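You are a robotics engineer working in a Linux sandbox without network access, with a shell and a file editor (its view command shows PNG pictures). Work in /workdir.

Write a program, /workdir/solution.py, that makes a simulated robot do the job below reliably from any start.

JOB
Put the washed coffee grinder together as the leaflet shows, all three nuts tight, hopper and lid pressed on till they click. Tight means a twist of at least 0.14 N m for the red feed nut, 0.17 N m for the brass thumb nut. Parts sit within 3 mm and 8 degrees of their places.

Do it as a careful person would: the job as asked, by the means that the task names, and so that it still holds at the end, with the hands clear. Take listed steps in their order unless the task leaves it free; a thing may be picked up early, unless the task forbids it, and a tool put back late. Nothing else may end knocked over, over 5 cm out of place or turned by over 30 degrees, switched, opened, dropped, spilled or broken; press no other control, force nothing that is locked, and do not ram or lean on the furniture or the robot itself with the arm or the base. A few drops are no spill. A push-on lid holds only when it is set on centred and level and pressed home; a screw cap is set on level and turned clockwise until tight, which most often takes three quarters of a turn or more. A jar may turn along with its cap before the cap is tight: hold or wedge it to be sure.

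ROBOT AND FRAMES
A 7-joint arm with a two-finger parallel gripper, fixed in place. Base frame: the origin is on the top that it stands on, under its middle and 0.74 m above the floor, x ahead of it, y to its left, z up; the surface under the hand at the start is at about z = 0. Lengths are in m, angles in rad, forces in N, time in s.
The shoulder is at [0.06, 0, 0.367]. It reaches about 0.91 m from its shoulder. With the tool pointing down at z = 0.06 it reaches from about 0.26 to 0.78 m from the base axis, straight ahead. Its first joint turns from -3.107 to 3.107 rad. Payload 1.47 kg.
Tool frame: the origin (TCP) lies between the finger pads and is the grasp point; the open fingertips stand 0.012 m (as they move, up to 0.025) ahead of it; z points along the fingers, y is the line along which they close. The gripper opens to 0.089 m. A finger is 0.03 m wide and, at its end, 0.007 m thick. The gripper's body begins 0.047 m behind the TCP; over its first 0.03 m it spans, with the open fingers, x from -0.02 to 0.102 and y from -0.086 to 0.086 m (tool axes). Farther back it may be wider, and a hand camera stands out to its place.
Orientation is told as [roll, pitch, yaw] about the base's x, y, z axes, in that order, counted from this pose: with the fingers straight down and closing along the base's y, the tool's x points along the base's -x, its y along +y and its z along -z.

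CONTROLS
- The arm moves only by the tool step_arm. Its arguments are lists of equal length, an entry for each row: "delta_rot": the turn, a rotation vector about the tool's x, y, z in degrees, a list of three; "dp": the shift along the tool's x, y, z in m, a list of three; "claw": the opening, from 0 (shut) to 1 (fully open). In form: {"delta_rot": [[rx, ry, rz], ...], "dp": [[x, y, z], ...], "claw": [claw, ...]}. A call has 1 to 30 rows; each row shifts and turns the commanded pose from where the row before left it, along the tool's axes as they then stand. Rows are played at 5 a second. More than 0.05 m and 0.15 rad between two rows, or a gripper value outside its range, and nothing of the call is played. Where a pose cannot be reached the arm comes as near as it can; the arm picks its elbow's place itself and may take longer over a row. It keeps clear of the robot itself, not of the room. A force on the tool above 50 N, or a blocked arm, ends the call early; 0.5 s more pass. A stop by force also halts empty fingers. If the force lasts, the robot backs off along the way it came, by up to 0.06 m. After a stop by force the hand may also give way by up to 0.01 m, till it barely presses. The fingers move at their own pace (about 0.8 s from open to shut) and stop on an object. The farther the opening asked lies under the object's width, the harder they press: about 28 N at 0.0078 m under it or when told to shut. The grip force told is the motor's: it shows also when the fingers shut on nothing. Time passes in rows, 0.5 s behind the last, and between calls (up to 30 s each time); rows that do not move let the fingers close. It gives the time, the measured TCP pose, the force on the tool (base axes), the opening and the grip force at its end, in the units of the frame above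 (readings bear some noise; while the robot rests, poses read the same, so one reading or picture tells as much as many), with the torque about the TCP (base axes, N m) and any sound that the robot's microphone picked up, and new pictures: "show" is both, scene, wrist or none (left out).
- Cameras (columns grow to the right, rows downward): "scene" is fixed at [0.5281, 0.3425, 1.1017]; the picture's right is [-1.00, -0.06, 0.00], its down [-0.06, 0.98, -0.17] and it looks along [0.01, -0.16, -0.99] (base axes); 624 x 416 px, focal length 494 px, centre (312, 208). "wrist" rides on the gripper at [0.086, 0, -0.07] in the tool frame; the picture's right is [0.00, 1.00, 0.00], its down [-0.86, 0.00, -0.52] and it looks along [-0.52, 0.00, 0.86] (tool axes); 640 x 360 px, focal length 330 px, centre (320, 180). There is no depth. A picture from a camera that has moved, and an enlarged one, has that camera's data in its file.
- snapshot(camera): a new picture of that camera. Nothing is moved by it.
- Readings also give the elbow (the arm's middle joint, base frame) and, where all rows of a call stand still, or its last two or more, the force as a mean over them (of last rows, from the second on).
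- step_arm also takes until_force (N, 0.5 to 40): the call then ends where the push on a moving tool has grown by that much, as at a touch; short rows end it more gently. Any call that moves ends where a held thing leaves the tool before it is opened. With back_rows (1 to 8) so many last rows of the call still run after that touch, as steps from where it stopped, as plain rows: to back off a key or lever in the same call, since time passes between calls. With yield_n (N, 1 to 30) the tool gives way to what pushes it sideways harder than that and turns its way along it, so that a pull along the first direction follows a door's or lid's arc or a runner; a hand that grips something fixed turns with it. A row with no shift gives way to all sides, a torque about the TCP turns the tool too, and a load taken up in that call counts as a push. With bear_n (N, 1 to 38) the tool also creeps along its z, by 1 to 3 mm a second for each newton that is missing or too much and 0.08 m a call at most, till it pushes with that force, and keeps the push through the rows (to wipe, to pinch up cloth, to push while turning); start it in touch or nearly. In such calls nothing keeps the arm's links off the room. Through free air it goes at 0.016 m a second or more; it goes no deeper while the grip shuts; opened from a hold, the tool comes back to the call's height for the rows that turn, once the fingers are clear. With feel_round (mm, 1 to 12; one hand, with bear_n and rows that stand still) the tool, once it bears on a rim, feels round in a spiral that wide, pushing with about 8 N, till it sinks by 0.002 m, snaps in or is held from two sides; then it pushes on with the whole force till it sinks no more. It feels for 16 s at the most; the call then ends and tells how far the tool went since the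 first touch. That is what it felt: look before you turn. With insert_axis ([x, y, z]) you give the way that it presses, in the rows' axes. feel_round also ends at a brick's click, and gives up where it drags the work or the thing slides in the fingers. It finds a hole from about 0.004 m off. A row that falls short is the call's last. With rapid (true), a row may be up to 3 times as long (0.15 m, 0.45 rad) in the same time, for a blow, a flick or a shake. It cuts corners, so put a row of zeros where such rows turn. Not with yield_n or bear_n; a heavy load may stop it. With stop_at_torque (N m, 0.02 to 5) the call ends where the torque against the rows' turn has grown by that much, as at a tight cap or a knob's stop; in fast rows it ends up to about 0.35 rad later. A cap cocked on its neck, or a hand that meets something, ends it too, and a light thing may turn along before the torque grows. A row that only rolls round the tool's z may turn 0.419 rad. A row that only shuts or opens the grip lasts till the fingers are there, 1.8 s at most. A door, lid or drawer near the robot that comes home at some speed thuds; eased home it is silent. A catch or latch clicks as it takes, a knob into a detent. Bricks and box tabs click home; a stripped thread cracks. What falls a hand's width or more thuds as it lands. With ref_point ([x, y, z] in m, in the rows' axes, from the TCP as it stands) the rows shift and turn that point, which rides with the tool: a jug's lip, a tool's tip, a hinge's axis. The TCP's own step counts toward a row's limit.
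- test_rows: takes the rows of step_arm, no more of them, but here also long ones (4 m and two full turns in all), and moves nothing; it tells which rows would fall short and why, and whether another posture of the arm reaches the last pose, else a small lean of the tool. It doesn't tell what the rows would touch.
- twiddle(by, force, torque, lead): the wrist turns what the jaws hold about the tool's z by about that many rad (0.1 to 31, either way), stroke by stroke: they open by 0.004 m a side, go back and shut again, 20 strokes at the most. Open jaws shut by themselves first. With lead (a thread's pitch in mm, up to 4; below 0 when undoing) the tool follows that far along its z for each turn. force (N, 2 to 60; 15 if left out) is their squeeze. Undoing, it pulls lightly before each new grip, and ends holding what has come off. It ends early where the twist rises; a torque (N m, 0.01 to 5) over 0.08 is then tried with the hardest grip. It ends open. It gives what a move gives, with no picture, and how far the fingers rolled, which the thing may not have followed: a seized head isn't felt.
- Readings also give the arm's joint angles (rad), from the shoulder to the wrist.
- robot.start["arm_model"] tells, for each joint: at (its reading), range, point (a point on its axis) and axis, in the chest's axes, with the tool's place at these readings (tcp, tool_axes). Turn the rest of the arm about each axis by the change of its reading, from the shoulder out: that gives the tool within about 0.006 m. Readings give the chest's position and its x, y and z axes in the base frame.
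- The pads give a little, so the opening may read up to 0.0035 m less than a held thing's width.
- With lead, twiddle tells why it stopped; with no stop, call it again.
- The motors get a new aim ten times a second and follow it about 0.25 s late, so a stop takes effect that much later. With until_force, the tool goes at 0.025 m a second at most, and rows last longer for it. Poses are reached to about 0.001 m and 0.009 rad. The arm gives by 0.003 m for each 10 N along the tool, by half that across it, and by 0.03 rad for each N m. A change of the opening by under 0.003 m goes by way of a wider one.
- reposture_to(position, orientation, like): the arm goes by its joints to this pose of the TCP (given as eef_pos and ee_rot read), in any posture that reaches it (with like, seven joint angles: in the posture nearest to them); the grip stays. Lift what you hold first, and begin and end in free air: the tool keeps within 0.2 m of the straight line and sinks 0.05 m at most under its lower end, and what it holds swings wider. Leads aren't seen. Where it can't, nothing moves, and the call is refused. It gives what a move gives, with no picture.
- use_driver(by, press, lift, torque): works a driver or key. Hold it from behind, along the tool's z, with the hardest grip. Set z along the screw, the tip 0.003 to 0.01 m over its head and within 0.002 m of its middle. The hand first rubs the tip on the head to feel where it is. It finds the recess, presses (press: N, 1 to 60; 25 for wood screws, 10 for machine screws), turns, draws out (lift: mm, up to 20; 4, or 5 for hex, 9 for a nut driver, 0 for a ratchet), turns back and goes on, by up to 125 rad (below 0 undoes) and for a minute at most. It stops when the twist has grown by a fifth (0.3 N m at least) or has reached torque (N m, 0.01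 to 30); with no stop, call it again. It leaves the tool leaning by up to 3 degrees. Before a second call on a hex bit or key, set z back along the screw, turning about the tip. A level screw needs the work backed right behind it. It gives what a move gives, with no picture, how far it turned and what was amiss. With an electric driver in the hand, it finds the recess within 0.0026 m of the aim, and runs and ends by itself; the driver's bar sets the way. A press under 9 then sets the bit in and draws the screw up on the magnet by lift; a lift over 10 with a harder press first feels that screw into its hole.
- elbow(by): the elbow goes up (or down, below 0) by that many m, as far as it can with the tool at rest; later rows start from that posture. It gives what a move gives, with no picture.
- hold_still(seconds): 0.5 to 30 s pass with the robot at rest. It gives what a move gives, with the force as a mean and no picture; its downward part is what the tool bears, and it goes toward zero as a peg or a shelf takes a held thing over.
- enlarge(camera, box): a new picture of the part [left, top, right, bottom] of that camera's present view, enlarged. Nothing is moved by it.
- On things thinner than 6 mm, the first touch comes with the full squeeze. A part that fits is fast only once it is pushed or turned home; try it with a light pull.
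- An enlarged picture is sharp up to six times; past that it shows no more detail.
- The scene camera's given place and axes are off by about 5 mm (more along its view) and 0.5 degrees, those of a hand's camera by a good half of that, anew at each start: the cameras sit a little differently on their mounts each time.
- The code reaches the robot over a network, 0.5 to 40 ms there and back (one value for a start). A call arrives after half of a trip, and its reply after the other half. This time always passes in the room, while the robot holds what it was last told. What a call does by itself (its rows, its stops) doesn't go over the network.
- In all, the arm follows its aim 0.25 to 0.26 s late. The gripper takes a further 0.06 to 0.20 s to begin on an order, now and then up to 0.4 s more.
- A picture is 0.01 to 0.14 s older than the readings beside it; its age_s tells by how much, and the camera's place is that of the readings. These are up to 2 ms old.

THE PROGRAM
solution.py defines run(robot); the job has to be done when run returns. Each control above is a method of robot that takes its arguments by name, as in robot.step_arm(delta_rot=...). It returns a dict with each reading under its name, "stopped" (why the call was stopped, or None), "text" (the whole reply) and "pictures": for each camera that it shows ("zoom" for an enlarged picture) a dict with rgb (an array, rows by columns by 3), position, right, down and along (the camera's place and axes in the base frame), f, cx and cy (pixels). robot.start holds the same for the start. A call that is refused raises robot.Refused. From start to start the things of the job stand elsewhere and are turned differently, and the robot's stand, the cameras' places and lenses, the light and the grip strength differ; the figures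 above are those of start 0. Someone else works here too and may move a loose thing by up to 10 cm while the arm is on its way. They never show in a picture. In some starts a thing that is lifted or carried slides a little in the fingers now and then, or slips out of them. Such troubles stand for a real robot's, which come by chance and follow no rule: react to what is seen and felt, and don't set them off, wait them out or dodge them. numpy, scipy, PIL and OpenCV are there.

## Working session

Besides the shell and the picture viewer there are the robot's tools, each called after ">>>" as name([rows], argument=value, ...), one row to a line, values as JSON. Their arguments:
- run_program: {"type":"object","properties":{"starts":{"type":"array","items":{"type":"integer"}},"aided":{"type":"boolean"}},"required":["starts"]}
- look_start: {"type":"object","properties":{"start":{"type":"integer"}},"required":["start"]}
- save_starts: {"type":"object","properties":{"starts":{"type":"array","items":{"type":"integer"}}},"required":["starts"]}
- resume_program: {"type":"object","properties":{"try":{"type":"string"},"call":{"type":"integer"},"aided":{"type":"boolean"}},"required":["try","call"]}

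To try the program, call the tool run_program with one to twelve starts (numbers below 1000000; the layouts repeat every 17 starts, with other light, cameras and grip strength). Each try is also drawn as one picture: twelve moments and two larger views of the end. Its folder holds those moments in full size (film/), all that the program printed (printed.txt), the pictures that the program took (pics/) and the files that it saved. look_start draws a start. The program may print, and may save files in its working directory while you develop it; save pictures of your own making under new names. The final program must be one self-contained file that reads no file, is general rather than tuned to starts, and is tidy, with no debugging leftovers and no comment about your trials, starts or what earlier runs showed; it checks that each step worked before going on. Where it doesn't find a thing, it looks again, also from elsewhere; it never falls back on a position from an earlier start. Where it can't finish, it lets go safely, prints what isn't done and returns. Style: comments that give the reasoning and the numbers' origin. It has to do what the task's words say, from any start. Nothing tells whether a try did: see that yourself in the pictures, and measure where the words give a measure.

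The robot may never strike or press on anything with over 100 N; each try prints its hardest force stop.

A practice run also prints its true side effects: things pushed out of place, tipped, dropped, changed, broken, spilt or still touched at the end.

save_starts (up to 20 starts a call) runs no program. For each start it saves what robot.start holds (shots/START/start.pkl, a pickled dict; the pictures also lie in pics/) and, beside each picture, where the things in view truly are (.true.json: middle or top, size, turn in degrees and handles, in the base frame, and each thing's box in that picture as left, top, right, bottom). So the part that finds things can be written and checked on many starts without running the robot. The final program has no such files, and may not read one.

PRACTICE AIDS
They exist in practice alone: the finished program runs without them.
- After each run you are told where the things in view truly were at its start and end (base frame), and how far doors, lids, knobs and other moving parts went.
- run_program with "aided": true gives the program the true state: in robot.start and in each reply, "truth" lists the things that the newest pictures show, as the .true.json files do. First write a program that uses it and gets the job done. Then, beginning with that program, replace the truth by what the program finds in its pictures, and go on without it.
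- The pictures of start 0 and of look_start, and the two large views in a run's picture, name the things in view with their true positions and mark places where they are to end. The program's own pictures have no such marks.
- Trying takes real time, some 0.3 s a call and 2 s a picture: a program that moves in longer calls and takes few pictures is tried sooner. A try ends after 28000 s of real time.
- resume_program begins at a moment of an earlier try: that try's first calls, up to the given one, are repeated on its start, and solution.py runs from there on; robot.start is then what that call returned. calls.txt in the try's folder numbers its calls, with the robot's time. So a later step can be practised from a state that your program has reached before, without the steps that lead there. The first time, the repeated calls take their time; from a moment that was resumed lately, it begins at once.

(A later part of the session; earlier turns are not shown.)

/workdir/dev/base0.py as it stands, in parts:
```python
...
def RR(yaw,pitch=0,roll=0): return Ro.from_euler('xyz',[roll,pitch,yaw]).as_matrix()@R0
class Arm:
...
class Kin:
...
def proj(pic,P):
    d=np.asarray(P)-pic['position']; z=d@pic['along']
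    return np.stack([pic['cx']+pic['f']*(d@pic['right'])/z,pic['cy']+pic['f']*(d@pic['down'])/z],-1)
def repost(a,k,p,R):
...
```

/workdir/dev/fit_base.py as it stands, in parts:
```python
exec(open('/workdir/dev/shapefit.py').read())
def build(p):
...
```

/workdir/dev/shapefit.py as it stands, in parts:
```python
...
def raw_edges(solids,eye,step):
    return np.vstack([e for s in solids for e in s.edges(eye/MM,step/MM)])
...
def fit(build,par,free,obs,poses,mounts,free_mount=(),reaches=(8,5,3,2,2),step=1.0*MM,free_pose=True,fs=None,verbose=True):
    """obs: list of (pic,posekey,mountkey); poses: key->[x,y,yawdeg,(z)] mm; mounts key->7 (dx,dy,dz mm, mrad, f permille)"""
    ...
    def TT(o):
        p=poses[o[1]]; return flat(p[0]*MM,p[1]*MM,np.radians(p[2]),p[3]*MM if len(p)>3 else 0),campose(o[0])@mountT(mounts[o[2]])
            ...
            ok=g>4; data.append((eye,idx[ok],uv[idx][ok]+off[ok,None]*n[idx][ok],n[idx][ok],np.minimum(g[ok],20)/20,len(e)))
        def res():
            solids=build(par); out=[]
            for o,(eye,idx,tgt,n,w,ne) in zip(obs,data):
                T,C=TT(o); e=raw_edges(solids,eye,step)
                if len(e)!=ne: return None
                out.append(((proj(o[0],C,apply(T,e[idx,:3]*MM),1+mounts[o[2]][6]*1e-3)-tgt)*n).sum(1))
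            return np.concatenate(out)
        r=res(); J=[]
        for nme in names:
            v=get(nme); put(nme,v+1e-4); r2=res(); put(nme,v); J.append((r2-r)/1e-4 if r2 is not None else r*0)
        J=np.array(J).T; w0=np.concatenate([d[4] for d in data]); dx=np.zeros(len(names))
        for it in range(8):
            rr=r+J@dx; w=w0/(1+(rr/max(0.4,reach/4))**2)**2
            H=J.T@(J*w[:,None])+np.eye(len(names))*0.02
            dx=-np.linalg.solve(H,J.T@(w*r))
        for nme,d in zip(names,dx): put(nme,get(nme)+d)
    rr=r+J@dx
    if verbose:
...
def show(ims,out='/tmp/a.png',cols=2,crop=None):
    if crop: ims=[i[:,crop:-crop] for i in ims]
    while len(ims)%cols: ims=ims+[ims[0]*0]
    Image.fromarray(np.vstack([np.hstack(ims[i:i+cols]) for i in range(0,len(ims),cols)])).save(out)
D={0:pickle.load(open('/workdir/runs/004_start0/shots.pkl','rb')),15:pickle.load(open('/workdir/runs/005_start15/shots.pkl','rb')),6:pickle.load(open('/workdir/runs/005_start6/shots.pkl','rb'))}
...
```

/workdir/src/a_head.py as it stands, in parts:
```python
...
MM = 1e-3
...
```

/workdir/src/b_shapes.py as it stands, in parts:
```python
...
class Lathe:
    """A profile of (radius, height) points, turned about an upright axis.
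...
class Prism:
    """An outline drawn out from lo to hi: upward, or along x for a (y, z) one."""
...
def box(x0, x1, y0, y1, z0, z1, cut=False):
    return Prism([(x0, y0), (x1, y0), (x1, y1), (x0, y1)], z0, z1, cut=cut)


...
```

View /tmp/a.png

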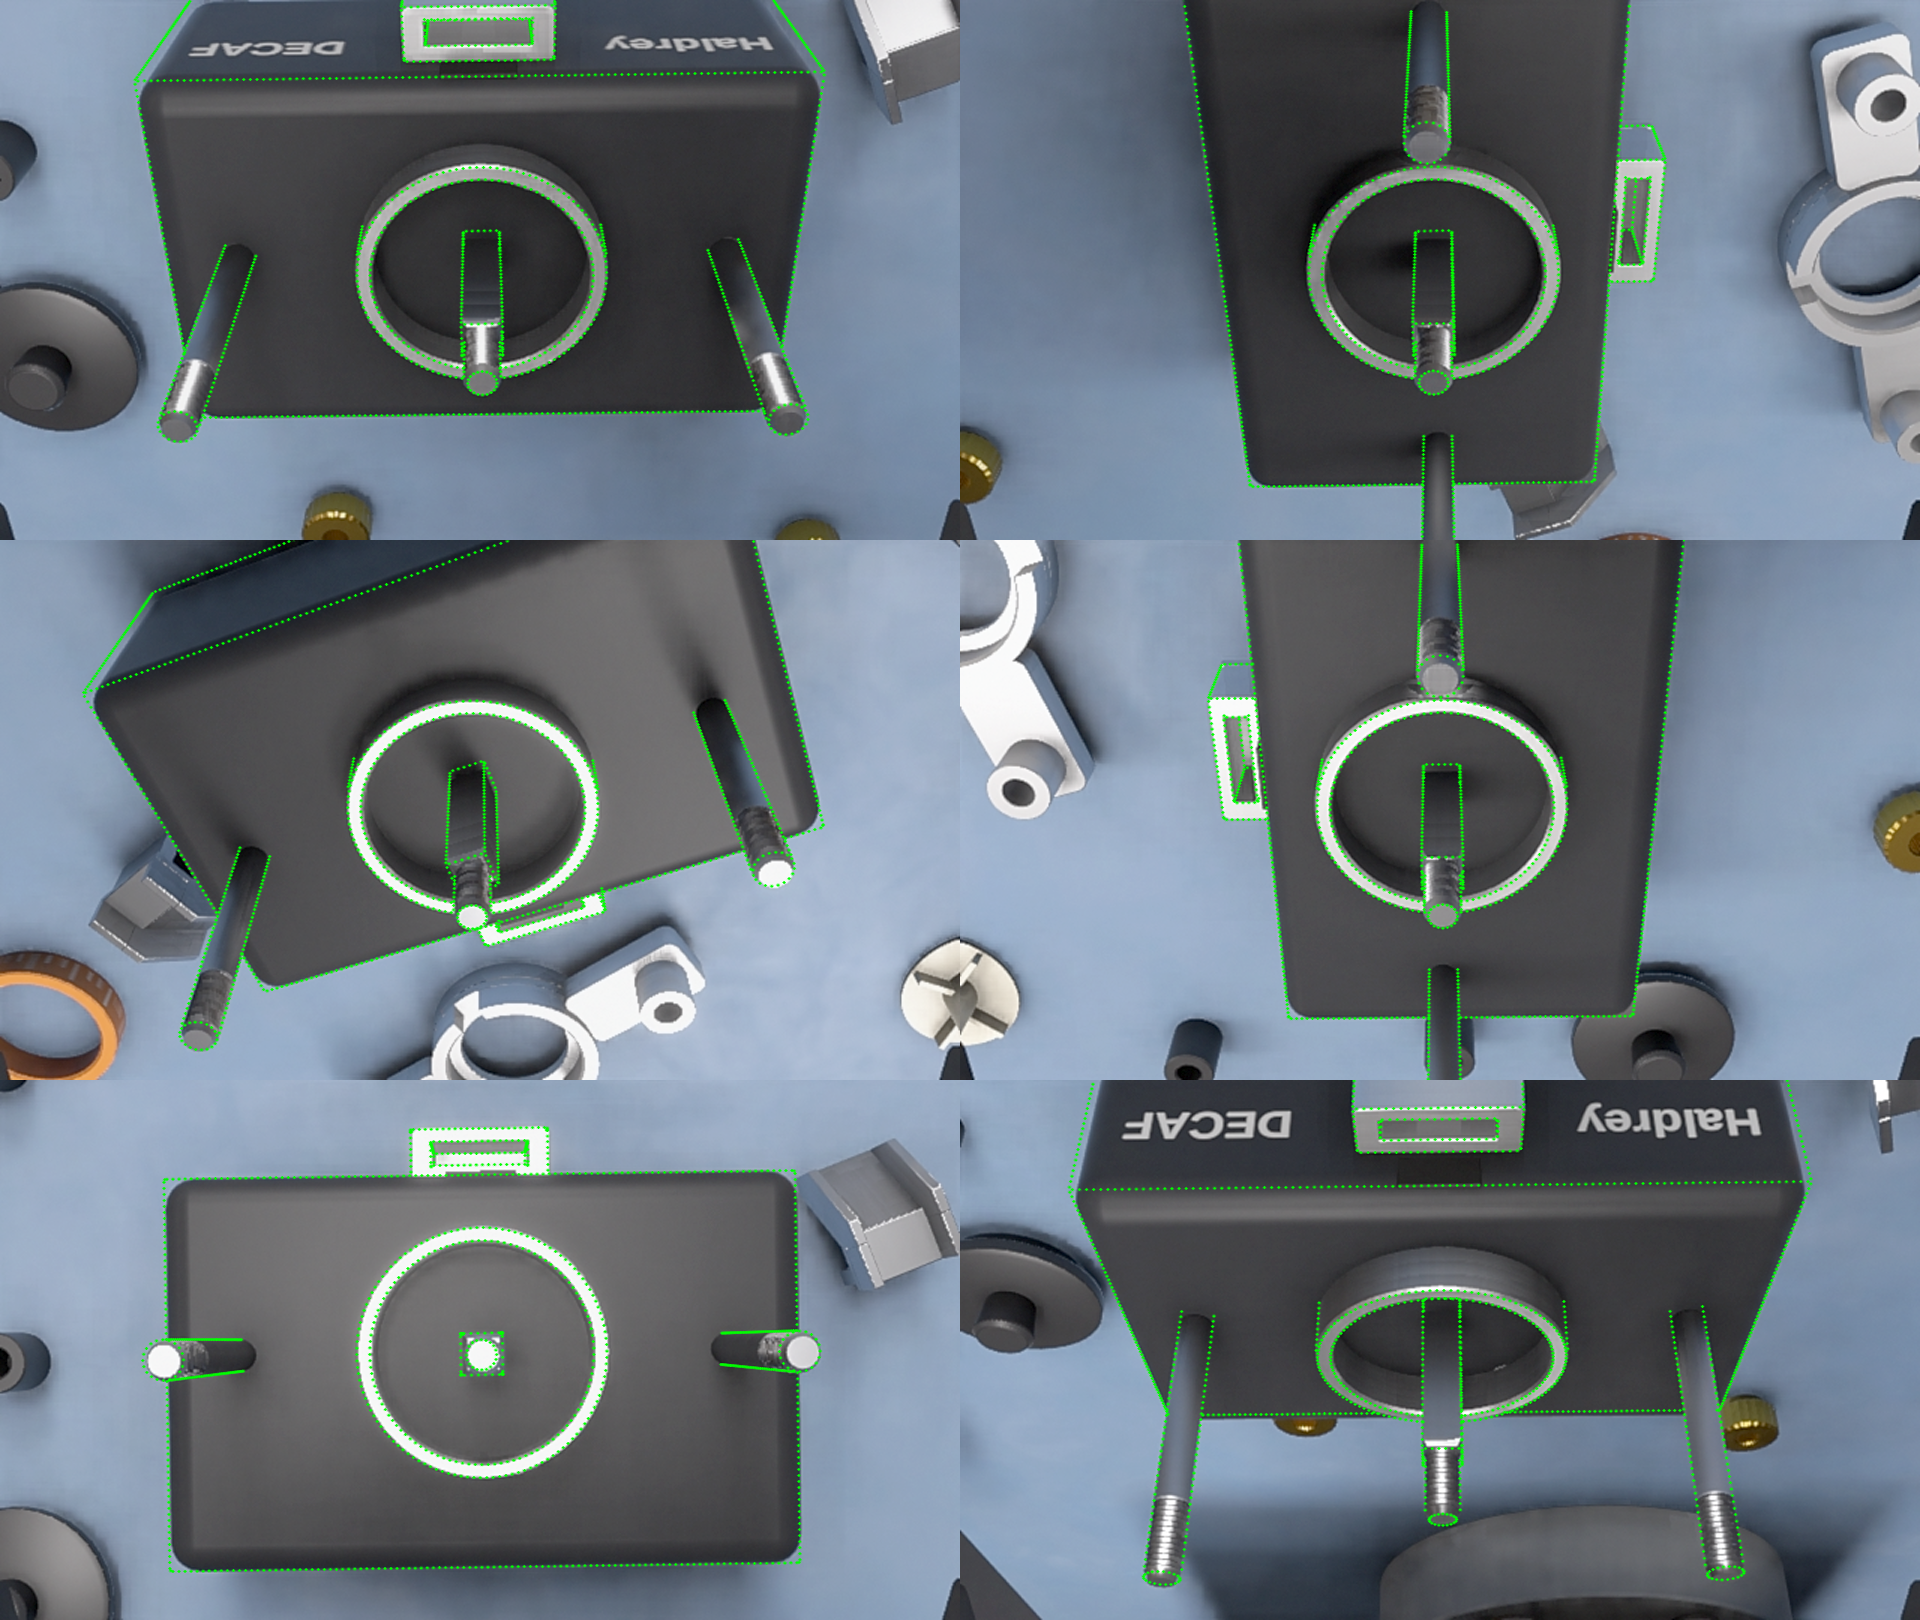

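```bash
cd /workdir; cat dev/base0.py > solution.py; cat >> solution.py <<'EOF'
def run(robot):
    a=Arm(robot); k=Kin(robot.start)
    t=[t for t in robot.start['truth'] if t['name']=='grinder base'][0]
    out=[]
    b=np.array(t['centre']); b[2]=0.09; az0=np.arctan2(b[1],b[0]-.06)
    def shot(z,az,dx,dy,zoom=True):
        R=RR(az0+az+np.pi); p=np.array([b[0],b[1],z])+R@[dx,dy,0]
        if not repost(a,k,p,R): return
        robot.hold_still(seconds=0.5)
        w=robot.snapshot(camera='wrist')['pictures']['wrist']
        uv=proj(w,b); dist=(b-w['position'])@w['along']; h=min(179,max(30,330*0.11/dist/2))
        uv=np.clip(uv,[h*16/9,h],[640-h*16/9,360-h])
        z=robot.enlarge(camera='wrist',box=[uv[0]-h*16/9,uv[1]-h,uv[0]+h*16/9,uv[1]+h])['pictures']['zoom']
        r=robot.hold_still(seconds=0.5)
        out.append(dict(name='base',w=w,z=z,p=r['eef_pos'],rot=r['ee_rot']))
    for z,az,dx,dy in ((0.45,0,0.1,0),(0.45,0,-0.05,0),(0.33,0,0,.17),(0.33,0,0,-.12),(0.3,1.4,0,0),(0.2,1.4,0,0),(0.19,0,0,0),(0.19,-1.4,-.04,0),(0.3,-2.3,-0.04,0),(0.3,2.3,-0.06,0)):
        shot(z,az,dx,dy)
    pickle.dump(out,open('shots.pkl','wb'))
EOF
```

```text
(no output)
```

>>> run_program(starts=[0,15,6], aided=true)

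```text
start 0: the program ran to its end; ended at 47 s after 50 calls; force stops 0; side effects: none; picture: runs/006_start0/film.png
truly, at the start (base frame, m): grinder base middle [0.371, 0.076, 0.068], turned 91.0 degrees; grounds sweeper middle [0.544, 0.2, 0.01], turned 5.0 degrees; cone burr middle [0.615, 0.178, 0.009], turned -43.0 degrees; spacer sleeve middle [0.458, 0.223, 0.01], turned -65.0 degrees; spacer sleeve middle [0.366, 0.218, 0.01], turned -15.0 degrees; burr carrier middle [0.507, 0.041, 0.017], turned 107.0 degrees; ring burr middle [0.842, 0.0, 0.011], turned 112.0 degrees; throat plate middle [0.681, 0.007, 0.011], turned 109.0 degrees; orange scale ring middle [0.444, -0.115, 0.007], turned -146.0 degrees; grounds chute middle [0.409, -0.041, 0.016], turned 111.0 degrees; red feed nut middle [0.691, 0.17, 0.01], turned 111.0 degrees; brass thumb nut middle [0.219, 0.128, 0.008], turned -148.0 degrees; brass thumb nut middle [0.204, -0.045, 0.008], turned 1.0 degrees; bean hopper middle [0.203, 0.299, 0.034], turned -81.0 degrees; grinder lid middle [0.294, 0.217, 0.013], turned -6.0 degrees; leaflet middle [0.733, -0.214, 0.133], turned -176.0 degrees
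truly, at the end (base frame, m): grinder base middle [0.371, 0.076, 0.068], turned 91.0 degrees; grounds sweeper middle [0.544, 0.2, 0.01], turned 5.0 degrees; cone burr middle [0.615, 0.178, 0.009], turned -43.0 degrees; spacer sleeve middle [0.458, 0.223, 0.01], turned -65.0 degrees; spacer sleeve middle [0.366, 0.218, 0.01], turned -15.0 degrees; burr carrier middle [0.507, 0.041, 0.017], turned 107.0 degrees; ring burr middle [0.842, 0.0, 0.011], turned 112.0 degrees; throat plate middle [0.681, 0.007, 0.011], turned 109.0 degrees; orange scale ring middle [0.444, -0.115, 0.007], turned -146.0 degrees; grounds chute middle [0.409, -0.041, 0.016], turned 111.0 degrees; red feed nut middle [0.691, 0.17, 0.01], turned 111.0 degrees; brass thumb nut middle [0.219, 0.128, 0.008], turned -148.0 degrees; brass thumb nut middle [0.204, -0.045, 0.008], turned 1.0 degrees; bean hopper middle [0.203, 0.299, 0.034], turned -81.0 degrees; grinder lid middle [0.294, 0.217, 0.013], turned -6.0 degrees
repost 0.0 [ 0.2398 -0.1963  0.      1.898  -0.      1.4398  0.    ] err mm [ 0.6  0.1 -0.4] rot mrad [-4.4  1.   0.9] q [ 0.213 -0.194  0.024  1.895  0.002  1.442 -0.003] 3.3 None
repost 0.0 [ 0.2397 -0.7038  0.      2.2897 -0.      1.5555 -0.    ] err mm [-0.8  0.3  0.1] rot mrad [-1.7 -1.4 -2.1] q [ 0.211 -0.707  0.021  2.292  0.012  1.555 -0.012] 6.7 None
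repost 0.0 [-0.2484 -0.3626  0.      2.3941 -0.0001  1.1099 -0.4882] err mm [-0.2 -0.4  0.1] rot mrad [ 1.2  3.4 -2.1] q [-0.234 -0.36  -0.014  2.391 -0.005  1.115 -0.482] 10.1 None
repost 0.0 [ 0.5984 -0.4376  0.      2.4547 -0.0001  1.1243  0.3587] err mm [-0.  -0.3 -0.3] rot mrad [-2.4  1.5 -2.1] q [ 0.572 -0.436  0.023  2.454  0.009  1.126  0.353] 14.6 None
repost 0.0 [ 0.2396 -0.4895  0.      2.5823 -0.0001  1.0487 -1.4001] err mm [0.5 0.3 0.6] rot mrad [-0.1  2.   0.9] q [ 0.257 -0.487 -0.014  2.578 -0.007  1.052 -1.393] 20.2 None
repost 0.0 [ 0.2396 -0.2871  0.      2.7436 -0.0001  0.6849 -1.4   ] err mm [-0.1  0.1 -0.2] rot mrad [-0.3  4.  -1.1] q [ 0.26  -0.284 -0.021  2.74  -0.009  0.689 -1.393] 23.4 None
repost 0.0 [ 0.2397 -0.2574  0.      2.7537 -0.0001  0.6451  0.0001] err mm [-0.1  0.2  0.3] rot mrad [1.5 2.4 0.9] q [ 0.216 -0.257  0.024  2.752  0.014  0.648 -0.012] 27.9 None
repost 0.0 [ 0.3649 -0.2731  0.      2.7679 -0.0001  0.6466  1.5253] err mm [-0.3 -0.3  0.1] rot mrad [ 4.9 -1.2 -2.3] q [ 0.346 -0.278  0.019  2.77   0.014  0.646  1.515] 32.4 None
repost 0.0 [ 0.3256 -0.3834  0.      2.5003 -0.0001  1.0245  2.3859] err mm [-0.4 -0.5  0. ] rot mrad [ 3.5 -4.1  2.7] q [ 0.29  -0.389  0.031  2.506  0.017  1.019  2.368] 36.2 None
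repost 0.0 [ 0.1161 -0.3294  0.      2.4549 -0.0001  1.0159 -2.4236] err mm [-0.2 -0.   0.4] rot mrad [ 1.1  1.6 -0.1] q [ 0.143 -0.328 -0.026  2.454 -0.007  1.018 -2.416] 44.4 None

start 15: the program ran to its end; ended at 45 s after 50 calls; force stops 0; side effects: none; picture: runs/006_start15/film.png
truly, at the start (base frame, m): grinder base middle [0.452, -0.236, 0.068], turned 33.0 degrees; grounds sweeper middle [0.361, -0.036, 0.01], turned -34.0 degrees; cone burr middle [0.663, -0.444, 0.009], turned 66.0 degrees; spacer sleeve middle [0.26, -0.292, 0.01], turned -167.0 degrees; spacer sleeve middle [0.471, -0.089, 0.01], turned 166.0 degrees; burr carrier middle [0.644, -0.265, 0.017], turned 23.0 degrees; ring burr middle [0.629, -0.521, 0.011], turned 164.0 degrees; throat plate middle [0.55, -0.43, 0.011], turned 54.0 degrees; orange scale ring middle [0.32, -0.141, 0.007], turned 7.0 degrees; grounds chute middle [0.429, 0.014, 0.016], turned -49.0 degrees; red feed nut middle [0.556, -0.15, 0.01], turned 158.0 degrees; brass thumb nut middle [0.263, -0.051, 0.008], turned -32.0 degrees; brass thumb nut middle [0.334, 0.111, 0.008], turned -8.0 degrees; bean hopper middle [0.5, -0.009, 0.034], turned -39.0 degrees; grinder lid middle [0.212, 0.004, 0.013], turned -173.0 degrees
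truly, at the end (base frame, m): grinder base middle [0.452, -0.236, 0.068], turned 33.0 degrees; grounds sweeper middle [0.361, -0.036, 0.01], turned -34.0 degrees; cone burr middle [0.663, -0.444, 0.009], turned 66.0 degrees; spacer sleeve middle [0.26, -0.292, 0.01], turned -167.0 degrees; spacer sleeve middle [0.471, -0.089, 0.01], turned 166.0 degrees; burr carrier middle [0.644, -0.265, 0.017], turned 23.0 degrees; ring burr middle [0.629, -0.521, 0.011], turned 164.0 degrees; throat plate middle [0.55, -0.43, 0.011], turned 54.0 degrees; orange scale ring middle [0.32, -0.141, 0.007], turned 7.0 degrees; grounds chute middle [0.429, 0.014, 0.016], turned -49.0 degrees; red feed nut middle [0.556, -0.15, 0.01], turned 158.0 degrees; brass thumb nut middle [0.263, -0.051, 0.008], turned -32.0 degrees; brass thumb nut middle [0.334, 0.111, 0.008], turned -8.0 degrees; bean hopper middle [0.5, -0.009, 0.034], turned -39.0 degrees; grinder lid middle [0.212, 0.004, 0.013], turned -173.0 degrees; leaflet middle [0.455, -0.628, 0.133], turned 140.0 degrees
repost 0.0 [-0.5419  0.2992  0.      1.3073  0.      1.5351  0.    ] err mm [ 0.  -0.4 -0.4] rot mrad [ 5.5  1.4 -2.7] q [-0.564  0.304  0.026  1.3   -0.005  1.541  0.005] 3.5 None
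repost 0.0 [-0.5419 -0.2379  0.      1.9382  0.0001  1.4413 -0.    ] err mm [-0.3  0.5  0. ] rot mrad [ 4.6  1.9 -4.7] q [-0.559 -0.237  0.012  1.937  0.005  1.445  0.   ] 7.2 None
repost 0.0 [-0.8976  0.0605  0.      1.9613  0.      1.1197 -0.3558] err mm [-0.1 -0.5 -0.2] rot mrad [ 4.5 -0.4 -2.7] q [-0.702  0.065 -0.202  1.958  0.017  1.122 -0.367] 10.5 None
repost 0.0 [-0.2854  0.0112  0.      2.0197  0.      1.1106  0.2564] err mm [-0.2  0.7 -0.5] rot mrad [ 0.9 -0.5  0.3] q [-0.361  0.01   0.077  2.023 -0.002  1.108  0.258] 14.2 None
repost 0.0 [-0.5419 -0.0106  0.      2.134   0.0001  1.0182 -1.4   ] err mm [-0.5 -0.5 -0.3] rot mrad [ 1.7 -4.1 -0.5] q [-0.478 -0.012 -0.066  2.136  0.003  1.016 -1.405] 18.9 None
repost 0.0 [-0.5419  0.1464  0.      2.2616  0.0001  0.7336 -1.4   ] err mm [ 0.   0.  -0.7] rot mrad [ 3.5  1.  -0.5] q [-0.475  0.15  -0.07   2.258  0.019  0.737 -1.414] 22.1 None
repost 0.0 [-0.5419  0.167   0.      2.269   0.0001  0.7055 -0.0001] err mm [ 0.  -0.2  0.2] rot mrad [0.  0.  0.3] q [-0.527  0.166 -0.016  2.269  0.005  0.707 -0.005] 26.5 None
repost 0.0 [-0.4547  0.1527  0.      2.2884  0.0001  0.7004  1.4871] err mm [ 0.3 -0.4 -0.2] rot mrad [-0.7 -1.9 -4.7] q [-0.429  0.154 -0.024  2.29   0.005  0.696  1.487] 31.0 None
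repost 0.0001 [-0.4804  0.0774  0.      2.0294  0.      1.0346  2.3615] err mm [0.1 0.3 0.5] rot mrad [-5.4  0.4 -4.7] q [-0.379  0.077 -0.101  2.03   0.003  1.033  2.365] 34.8 None
repost 0.0 [-0.6316  0.1238  0.      1.9718  0.      1.0459 -2.3897] err mm [-0.1  0.5 -0.5] rot mrad [2.  0.4 4.5] q [-0.623  0.124 -0.009  1.972  0.003  1.047 -2.396] 42.9 None

start 6: the program ran to its end; ended at 48 s after 50 calls; force stops 0; side effects: none; picture: runs/006_start6/film.png
truly, at the start (base frame, m): grinder base middle [0.147, -0.396, 0.068], turned 88.0 degrees; grounds sweeper middle [0.343, -0.48, 0.01], turned 78.0 degrees; cone burr middle [0.067, -0.519, 0.009], turned 143.0 degrees; spacer sleeve middle [0.242, -0.487, 0.01], turned 36.0 degrees; burr carrier middle [0.243, -0.743, 0.017], turned 99.0 degrees; ring burr middle [0.284, -0.603, 0.011], turned 66.0 degrees; throat plate middle [0.142, -0.76, 0.011], turned -105.0 degrees; orange scale ring middle [0.025, -0.367, 0.007], turned -158.0 degrees; grounds chute middle [0.35, -0.357, 0.016], turned -107.0 degrees; red feed nut middle [0.343, -0.746, 0.01], turned 14.0 degrees; brass thumb nut middle [0.373, -0.248, 0.008], turned -124.0 degrees; brass thumb nut middle [0.258, 0.052, 0.008], turned 159.0 degrees; bean hopper middle [0.33, -0.031, 0.034], turned 42.0 degrees; grinder lid middle [0.18, -0.228, 0.013], turned -51.0 degrees
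truly, at the end (base frame, m): grinder base middle [0.147, -0.396, 0.068], turned 88.0 degrees; grounds sweeper middle [0.343, -0.48, 0.01], turned 78.0 degrees; cone burr middle [0.067, -0.519, 0.009], turned 143.0 degrees; spacer sleeve middle [0.107, -0.222, 0.01], turned 171.0 degrees; spacer sleeve middle [0.242, -0.487, 0.01], turned 36.0 degrees; burr carrier middle [0.243, -0.743, 0.017], turned 99.0 degrees; ring burr middle [0.284, -0.603, 0.011], turned 66.0 degrees; throat plate middle [0.142, -0.76, 0.011], turned -105.0 degrees; orange scale ring middle [0.025, -0.367, 0.007], turned -158.0 degrees; grounds chute middle [0.35, -0.357, 0.016], turned -107.0 degrees; red feed nut middle [0.343, -0.746, 0.01], turned 14.0 degrees; brass thumb nut middle [0.373, -0.248, 0.008], turned -124.0 degrees; brass thumb nut middle [0.258, 0.052, 0.008], turned 159.0 degrees; bean hopper middle [0.33, -0.031, 0.034], turned 42.0 degrees; grinder lid middle [0.18, -0.228, 0.013], turned -51.0 degrees; leaflet middle [-0.136, -0.608, 0.133], turned 90.0 degrees
repost 0.0001 [-1.3546  0.0983  0.      1.5714  0.0001  1.4719 -0.0001] err mm [-0.7 -0.3  0.2] rot mrad [-4.5 -3.   1.9] q [-1.201  0.094 -0.166  1.578  0.017  1.464 -0.016] 3.2 None
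repost 0.0 [-1.3546 -0.4123  0.      2.0908  0.0001  1.4632 -0.0001] err mm [0.  0.1 0.3] rot mrad [ 1.1 -4.9 -0.1] q [-1.311 -0.414 -0.037  2.091 -0.01   1.464  0.012] 7.4 None
repost 0.0 [-1.7516 -0.0984  0.      2.142   0.0001  1.0981 -0.3971] err mm [ 0.2 -0.5 -0.2] rot mrad [-2.4  1.5 -0.1] q [-1.682 -0.098 -0.065  2.142 -0.009  1.094 -0.389] 11.5 None
repost 0.0 [-1.0668 -0.1543  0.      2.2004  0.0001  1.0956  0.2877] err mm [-1.6 -0.8 -0.3] rot mrad [-2.2  0.5 -1.1] q [-1.04  -0.155 -0.028  2.203 -0.007  1.093  0.29 ] 15.9 None
repost 0.0 [-1.3545 -0.1817  0.      2.3173  0.0001  1.0061 -1.4001] err mm [-0.5 -0.4  0.1] rot mrad [-0.8 -4.  -3.9] q [-1.288 -0.183 -0.068  2.318 -0.01   1.004 -1.391] 21.4 None
repost 0.0 [-1.3545 -0.0063  0.      2.4532  0.0001  0.6948 -1.4001] err mm [-0.6  0.1 -0.2] rot mrad [ 2.1 -2.9 -3.9] q [-1.265 -0.007 -0.091  2.454  0.005  0.695 -1.401] 24.7 None
repost 0.0 [-1.3546  0.0173  0.      2.4612  0.0002  0.6631 -0.0001] err mm [ 0.2 -0.1  0.1] rot mrad [ 2.   0.4 -0.1] q [-1.225  0.019 -0.129  2.459  0.003  0.665 -0.003] 29.2 None
repost 0.0 [-1.2561  0.0029  0.      2.4786  0.0002  0.6602  1.4984] err mm [ 0.3 -0.2 -0.1] rot mrad [ 1.1  2.6 -3.1] q [-1.129  0.003 -0.126  2.477 -0.002  0.661  1.504] 33.7 None
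repost 0.0 [-1.2857 -0.0901  0.      2.2223  0.0001  1.0095  2.3688] err mm [ 0.3 -0.2  0.2] rot mrad [-0.8  2.7 -2.1] q [-1.143 -0.091 -0.138  2.222 -0.017  1.011  2.386] 37.6 None
repost 0.0 [-1.4547 -0.0427  0.      2.1702  0.0001  1.0142 -2.4002] err mm [0.1 0.  0.1] rot mrad [ 2.4 -1.8 -2.9] q [-1.129 -0.045 -0.323  2.169 -0.014  1.018 -2.388] 45.8 None
```

```bash
cd /workdir; export OMP_NUM_THREADS=1; python3 - <<'EOF'
s=open('dev/shapefit.py').read()
s=s.replace('''        def res():
            solids=build(par); out=[]
            for o,(eye,idx,tgt,n,w,ne) in zip(obs,data):
                T,C=TT(o); e=raw_edges(solids,eye,step)
''','''        E0=[raw_edges(solids,d[0],step) for d in data]
        def res(rebuild=False):
            solids=build(par); out=[]
            for o,(eye,idx,tgt,n,w,ne),e in zip(obs,data,E0):
                T,C=TT(o)
                if rebuild: e=raw_edges(solids,eye,step)
''').replace("r2=res();","r2=res(nme[0]=='p');")
s+='''
for s_ in D:
    D[s_]+=pickle.load(open(glob.glob(f'/workdir/runs/006_start{s_}/shots.pkl')[0],'rb'))
'''
open('dev/shapefit.py','w').write(s)
EOF
cat > dev/fit_base2.py <<'EOF'
exec(open('/workdir/dev/shapefit.py').read())
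def build(p):
    g=type('G',(),p)
    def stud(x,r,top,rt): return Lathe([(0,68,0),(r,68,0),(r,top-g.ch,0),(rt,top),(0,top)],x)
    return [Lathe([(g.ri,68,0),(g.ro+.4,68,0),(g.ro+.4,g.rz-.4,0),(g.ro,g.rz),(g.ri,g.rz)]),
        stud(g.sx,g.sr,g.sz,g.st),stud(-g.sx,g.sr,g.sz,g.st),
        Lathe([(0,g.qz,0),(g.cr,g.qz,0),(g.cr,g.cz-g.ch,0),(g.ct,g.cz),(0,g.cz)]),box(-g.q,g.q,-g.q,g.q,68,g.qz),
        box(-g.px,g.px,-g.py,-44,g.pb,g.pz),box(-g.hx,g.hx,-g.h1,-g.h0,g.pb+2,g.pz,cut=True),
        Prism([(-g.bx,-g.by),(g.bx,-g.by),(g.bx,g.by2),(-g.bx,g.by2)],0,g.bz)]
par,poses,mounts=pickle.load(open('/tmp/base.pkl','rb'))
par['st']=3; 
obs=[]
for s in D: obs+=[(d['z'],s,s) for d in D[s] if d['name']=='base']
ims=fit(build,par,[],obs,poses,mounts,list(D),reaches=(8,5,3),step=1.5*MM,fs=True)
ims=fit(build,par,[k for k in par if k not in('ch','sz')],obs,poses,mounts,list(D),reaches=(4,3,2,2),step=1.5*MM,fs=True)
show(ims[6:12])
pickle.dump((par,poses,mounts),open('/tmp/base2.pkl','wb'))
EOF
time python3 dev/fit_base2.py
```

```text
median px [0.473 0.381 0.389 0.42  0.585 0.647 0.371 1.662 1.879 1.548 0.726 0.475 0.892 0.971 1.671 1.827 0.609 0.572 0.288 0.486 0.357 0.373 0.613 0.383 1.53  1.064 1.442 0.794 0.536 0.803 0.961 1.355 1.254
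 0.391 0.457 0.589 0.464 0.499 0.314 0.44  0.771 2.37  2.32  0.917 0.922 0.587 0.929 1.896 2.293]
o0.0=370.06(0.00) o0.1=75.03(0.00) o0.2=90.52(0.01) o6.0=144.71(0.00) o6.1=-395.50(0.00) o6.2=87.99(0.01) o15.0=450.53(0.00) o15.1=-235.05(0.00) o15.2=32.79(0.01) m0.0=0.28(0.01) m0.1=-1.01(0.02) m0.2=1.33(0.07) m0.3=-4.58(0.06) m0.4=0.71(0.04) m0.5=2.01(0.06) m0.6=13.46(0.26) m15.0=-2.02(0.01) m15.1=0.00(0.02) m15.2=-6.98(0.06) m15.3=4.06(0.06) m15.4=1.52(0.04) m15.5=0.06(0.05) m15.6=13.08(0.23) m6.0=-1.16(0.01) m6.1=1.57(0.02) m6.2=4.37(0.05) m6.3=4.49(0.07) m6.4=-3.84(0.04) m6.5=5.79(0.06) m6.6=14.68(0.22)
median px [0.515 0.424 0.395 0.28  0.515 0.426 0.357 0.984 0.282 0.378 0.204 0.52  0.275 0.227 0.322 0.242 0.452 0.433 0.435 0.541 0.26  0.269 0.388 0.27  0.38  0.295 0.447 0.284 0.46  0.279 0.724 0.255 0.246
 0.411 0.527 0.361 0.494 0.496 0.167 0.284 0.337 0.829 0.294 0.455 0.469 0.318 0.354 0.272 0.272]
ri=26.52(0.00) ro=29.55(0.00) rz=83.33(0.01) sx=60.05(0.01) sr=3.92(0.00) st=3.57(0.01) cr=3.94(0.01) cz=123.62(0.02) ct=3.01(0.01) q=4.44(0.00) qz=108.65(0.04) px=17.74(0.01) py=57.84(0.01) pb=35.43(0.06) pz=57.22(0.02) hx=12.58(0.01) h0=48.43(0.01) h1=54.63(0.01) bx=79.19(0.01) by=44.39(0.01) by2=54.16(0.01) bz=66.68(0.02) o0.0=370.07(0.00) o0.1=74.99(0.00) o0.2=90.49(0.01) o6.0=144.61(0.00) o6.1=-395.56(0.00) o6.2=87.86(0.01) o15.0=450.52(0.00) o15.1=-235.07(0.00) o15.2=32.81(0.01) m0.0=0.39(0.01) m0.1=-1.85(0.02) m0.2=1.03(0.06) m0.3=-7.86(0.06) m0.4=0.28(0.04) m0.5=3.16(0.04) m0.6=1.96(0.21) m15.0=-1.94(0.01) m15.1=-0.94(0.02) m15.2=-6.26(0.06) m15.3=0.29(0.06) m15.4=1.33(0.04) m15.5=0.00(0.04) m15.6=-3.48(0.21) m6.0=-1.10(0.01) m6.1=1.00(0.02) m6.2=5.08(0.05) m6.3=1.77(0.06) m6.4=-4.04(0.04) m6.5=7.04(0.05) m6.6=-1.40(0.18)
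real	0m51.597s
user	0m50.518s
sys	0m1.115s
```

```bash
cd /workdir; export OMP_NUM_THREADS=1; cat > dev/fit_base3.py <<'EOF'
exec(open('/workdir/dev/shapefit.py').read())
def build(p):
    g=type('G',(),p)
    def stud(x,r,top,rt): return Lathe([(0,68,0),(r,68,0),(r,top-g.ch,0),(rt,top),(0,top)],x)
    return [Lathe([(g.ri,68,0),(g.ro+.4,68,0),(g.ro+.4,g.rz-.4,0),(g.ro,g.rz),(g.ri,g.rz)]),
        stud(g.sx,g.sr,g.sz,g.st),stud(-g.sx,g.sr,g.sz,g.st),
        Lathe([(0,g.qz,0),(g.cr,g.qz,0),(g.cr,g.cz-g.ch,0),(g.ct,g.cz),(0,g.cz)]),box(-g.q,g.q,-g.q,g.q,68,g.qz),
        box(-g.px,g.px,-g.py,-44,g.pb,g.pz),box(-g.hx,g.hx,-g.h1,-g.h0,g.pb+2,g.pz,cut=True),
        Prism([(-g.bx,-g.by),(g.bx,-g.by),(g.bx,g.by2),(-g.bx,g.by2)],0,g.bz)]
par,poses,mounts=pickle.load(open('/tmp/base2.pkl','rb'))
par['st']=3; par['ch']=1.2
obs=[]
for s in D: obs+=[(d['z'],s,s) for d in D[s] if d['name']=='base']
ims=fit(build,par,[k for k in par if k not in('ch','sz')],obs,poses,mounts,list(D),reaches=(3,2,2,2),step=1.5*MM,fs=True)
for s in mounts: mounts[s][6]=0
ims=fit(build,par,[k for k in par if k not in('ch','sz')],obs,poses,mounts,list(D),reaches=(2,2,2),step=1.5*MM)
show(ims[10:16])
pickle.dump((par,poses,mounts),open('/tmp/base3.pkl','wb'))
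for i,o in enumerate(obs):
    pp={o[1]:list(poses[o[1]])+[0]}
    fit(build,par,[],[o],pp,mounts,reaches=(3,2,2),step=1.5*MM,verbose=False)
    print(o[1],i,(np.array(pp[o[1]])-(poses[o[1]]+[0])).round(2),o[0]['position'].round(2))
EOF
time python3 dev/fit_base3.py
```

```text
median px [0.509 0.424 0.377 0.282 0.511 0.433 0.375 0.984 0.266 0.385 0.206 0.504 0.288 0.228 0.325 0.247 0.462 0.428 0.427 0.541 0.259 0.262 0.391 0.272 0.379 0.294 0.454 0.279 0.472 0.273 0.722 0.26  0.246
 0.407 0.526 0.362 0.495 0.495 0.168 0.304 0.329 0.804 0.295 0.485 0.466 0.322 0.363 0.281 0.263]
ri=26.52(0.00) ro=29.55(0.00) rz=83.32(0.01) sx=60.06(0.01) sr=3.92(0.00) st=3.13(0.01) cr=3.94(0.01) cz=123.62(0.02) ct=3.01(0.01) q=4.44(0.00) qz=108.63(0.04) px=17.74(0.01) py=57.84(0.01) pb=35.40(0.06) pz=57.20(0.02) hx=12.58(0.01) h0=48.43(0.01) h1=54.63(0.01) bx=79.19(0.01) by=44.39(0.01) by2=54.16(0.01) bz=66.68(0.02) o0.0=370.07(0.00) o0.1=74.99(0.00) o0.2=90.48(0.01) o6.0=144.61(0.00) o6.1=-395.55(0.00) o6.2=87.86(0.01) o15.0=450.52(0.00) o15.1=-235.07(0.00) o15.2=32.81(0.01) m0.0=0.39(0.01) m0.1=-1.83(0.02) m0.2=1.03(0.06) m0.3=-7.80(0.07) m0.4=0.28(0.04) m0.5=3.16(0.04) m0.6=1.97(0.21) m15.0=-1.94(0.01) m15.1=-0.96(0.02) m15.2=-6.24(0.06) m15.3=0.26(0.06) m15.4=1.34(0.04) m15.5=0.00(0.04) m15.6=-3.55(0.21) m6.0=-1.09(0.01) m6.1=0.98(0.02) m6.2=5.12(0.05) m6.3=1.74(0.06) m6.4=-4.07(0.04) m6.5=7.07(0.05) m6.6=-1.56(0.18)
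median px [0.524 0.444 0.371 0.302 0.489 0.415 0.308 0.969 0.298 0.444 0.213 0.489 0.255 0.269 0.321 0.26  0.455 0.429 0.443 0.525 0.25  0.266 0.397 0.317 0.473 0.346 0.43  0.274 0.453 0.264 0.683 0.26  0.229
 0.401 0.534 0.362 0.492 0.515 0.166 0.291 0.4   0.941 0.272 0.468 0.427 0.316 0.378 0.277 0.264]
ri=26.53(0.00) ro=29.55(0.00) rz=83.34(0.01) sx=60.06(0.01) sr=3.91(0.00) st=3.14(0.01) cr=3.95(0.01) cz=123.63(0.02) ct=3.01(0.01) q=4.44(0.00) qz=108.72(0.04) px=17.73(0.01) py=57.82(0.01) pb=35.43(0.06) pz=57.27(0.02) hx=12.58(0.01) h0=48.45(0.01) h1=54.63(0.01) bx=79.18(0.01) by=44.40(0.01) by2=54.15(0.01) bz=66.67(0.02) o0.0=370.07(0.00) o0.1=74.99(0.00) o0.2=90.49(0.01) o6.0=144.60(0.00) o6.1=-395.56(0.00) o6.2=87.86(0.01) o15.0=450.51(0.00) o15.1=-235.06(0.00) o15.2=32.81(0.01) m0.0=0.40(0.01) m0.1=-1.96(0.01) m0.2=1.51(0.02) m0.3=-8.30(0.05) m0.4=0.23(0.04) m0.5=3.22(0.04) m15.0=-1.95(0.01) m15.1=-0.83(0.02) m15.2=-7.25(0.02) m15.3=0.67(0.05) m15.4=1.37(0.04) m15.5=-0.07(0.04) m6.0=-1.13(0.01) m6.1=1.09(0.01) m6.2=4.74(0.02) m6.3=2.08(0.05) m6.4=-3.94(0.04) m6.5=7.03(0.05)
0 0 [-0.05  0.2  -0.01  0.15] [0.51 0.08 0.31]
0 1 [-0.1  -0.09 -0.07 -0.14] [0.37 0.21 0.31]
0 2 [-0.05  0.18 -0.01  0.2 ] [0.24 0.12 0.31]
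0 3 [ 0.04 -0.19 -0.01  0.1 ] [ 0.37 -0.06  0.31]
0 4 [ 0.06 -0.27 -0.01  0.05] [0.37 0.08 0.35]
0 5 [ 0.26  0.1  -0.02 -0.01] [0.6  0.08 0.23]
0 6 [-0.09 -0.02  0.01 -0.37] [0.55 0.12 0.52]
0 7 [ 0.11 -0.39  0.05  0.48] [0.41 0.08 0.52]
0 8 [-0.16  0.13 -0.02 -0.12] [ 0.49 -0.07  0.4 ]
0 9 [ 0.   -0.12 -0.04  0.14] [0.43 0.21 0.4 ]
0 10 [ 0.01 -0.03 -0.03  0.04] [0.37 0.16 0.37]
0 11 [ 0.04  0.27 -0.01 -0.19] [0.37 0.16 0.27]
0 12 [-0.03  0.03  0.03  0.04] [0.46 0.1  0.26]
0 13 [-0.08  0.01 -0.02 -0.15] [0.39 0.03 0.26]
0 14 [-0.01 -0.06  0.   -0.14] [0.35 0.03 0.37]
0 15 [ 0.11 -0.05  0.03 -0.1 ] [0.35 0.09 0.37]
15 16 [-0.06  0.1  -0.03 -0.1 ] [ 0.59 -0.24  0.31]
15 17 [0.06 0.3  0.09 0.72] [ 0.5  -0.11  0.31]
15 18 [0.12 0.05 0.06 0.25] [ 0.36 -0.13  0.31]
15 19 [-0.26  0.19  0.03  0.08] [ 0.5  -0.37  0.31]
15 20 [-0.08 -0.09  0.01  0.16] [ 0.33 -0.31  0.31]
15 21 [ 0.02 -0.04  0.08  0.08] [ 0.48 -0.25  0.35]
15 22 [ 0.03 -0.04 -0.02 -0.18] [ 0.57 -0.43  0.23]
15 23 [-0.09  0.02 -0.   -0.33] [ 0.61 -0.33  0.52]
15 24 [0.17 0.1  0.02 0.94] [ 0.48 -0.26  0.52]
15 25 [-0.05 -0.11 -0.05 -0.05] [ 0.44 -0.43  0.4 ]
15 26 [-0.1  -0.03 -0.01  0.09] [ 0.59 -0.18  0.4 ]
15 27 [0.01 0.12 0.01 0.17] [ 0.51 -0.17  0.37]
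15 28 [0.23 0.18 0.03 0.13] [ 0.51 -0.17  0.27]
15 29 [ 0.09  0.02 -0.    0.22] [ 0.53 -0.28  0.26]
15 30 [-0.24 -0.13  0.06 -0.33] [ 0.43 -0.28  0.26]
15 31 [-0.05 -0.1   0.06  0.1 ] [ 0.41 -0.25  0.37]
15 32 [ 0.04 -0.02  0.02  0.  ] [ 0.45 -0.21  0.37]
6 33 [-0.06  0.05  0.06  0.02] [ 0.29 -0.4   0.31]
6 34 [ 0.18  0.02  0.08 -0.23] [ 0.2  -0.27  0.31]
6 35 [-0.18  0.12 -0.04  0.27] [ 0.11 -0.26  0.31]
6 36 [ 0.06  0.36  0.01 -0.13] [ 0.2  -0.53  0.31]
6 37 [ 0.07  0.2  -0.06  0.17] [ 0.03 -0.47  0.31]
6 38 [ 0.01 -0.02 -0.01  0.12] [ 0.16 -0.42  0.35]
6 39 [ 0.04 -0.07  0.02 -0.05] [ 0.19 -0.58  0.52]
6 40 [-0.01 -0.1   0.03  1.3 ] [ 0.15 -0.43  0.52]
6 41 [-0.02  0.46  0.04 -0.3 ] [-0.   -0.52  0.4 ]
6 42 [-0.13  0.08  0.03 -0.21] [ 0.28 -0.46  0.4 ]
6 43 [ 0.19 -0.04  0.02 -0.02] [ 0.23 -0.39  0.37]
6 44 [-0.14 -0.18  0.09 -0.26] [ 0.23 -0.39  0.27]
6 45 [-0.03  0.04 -0.03  0.06] [ 0.17 -0.48  0.26]
6 46 [-0.01 -0.04 -0.01 -0.31] [ 0.1  -0.41  0.26]
6 47 [ 0.04 -0.06 -0.02 -0.37] [ 0.11 -0.37  0.37]
6 48 [-0.01  0.14  0.    0.13] [ 0.16 -0.37  0.37]
real	1m30.472s
user	1m28.322s
sys	0m1.103s
```

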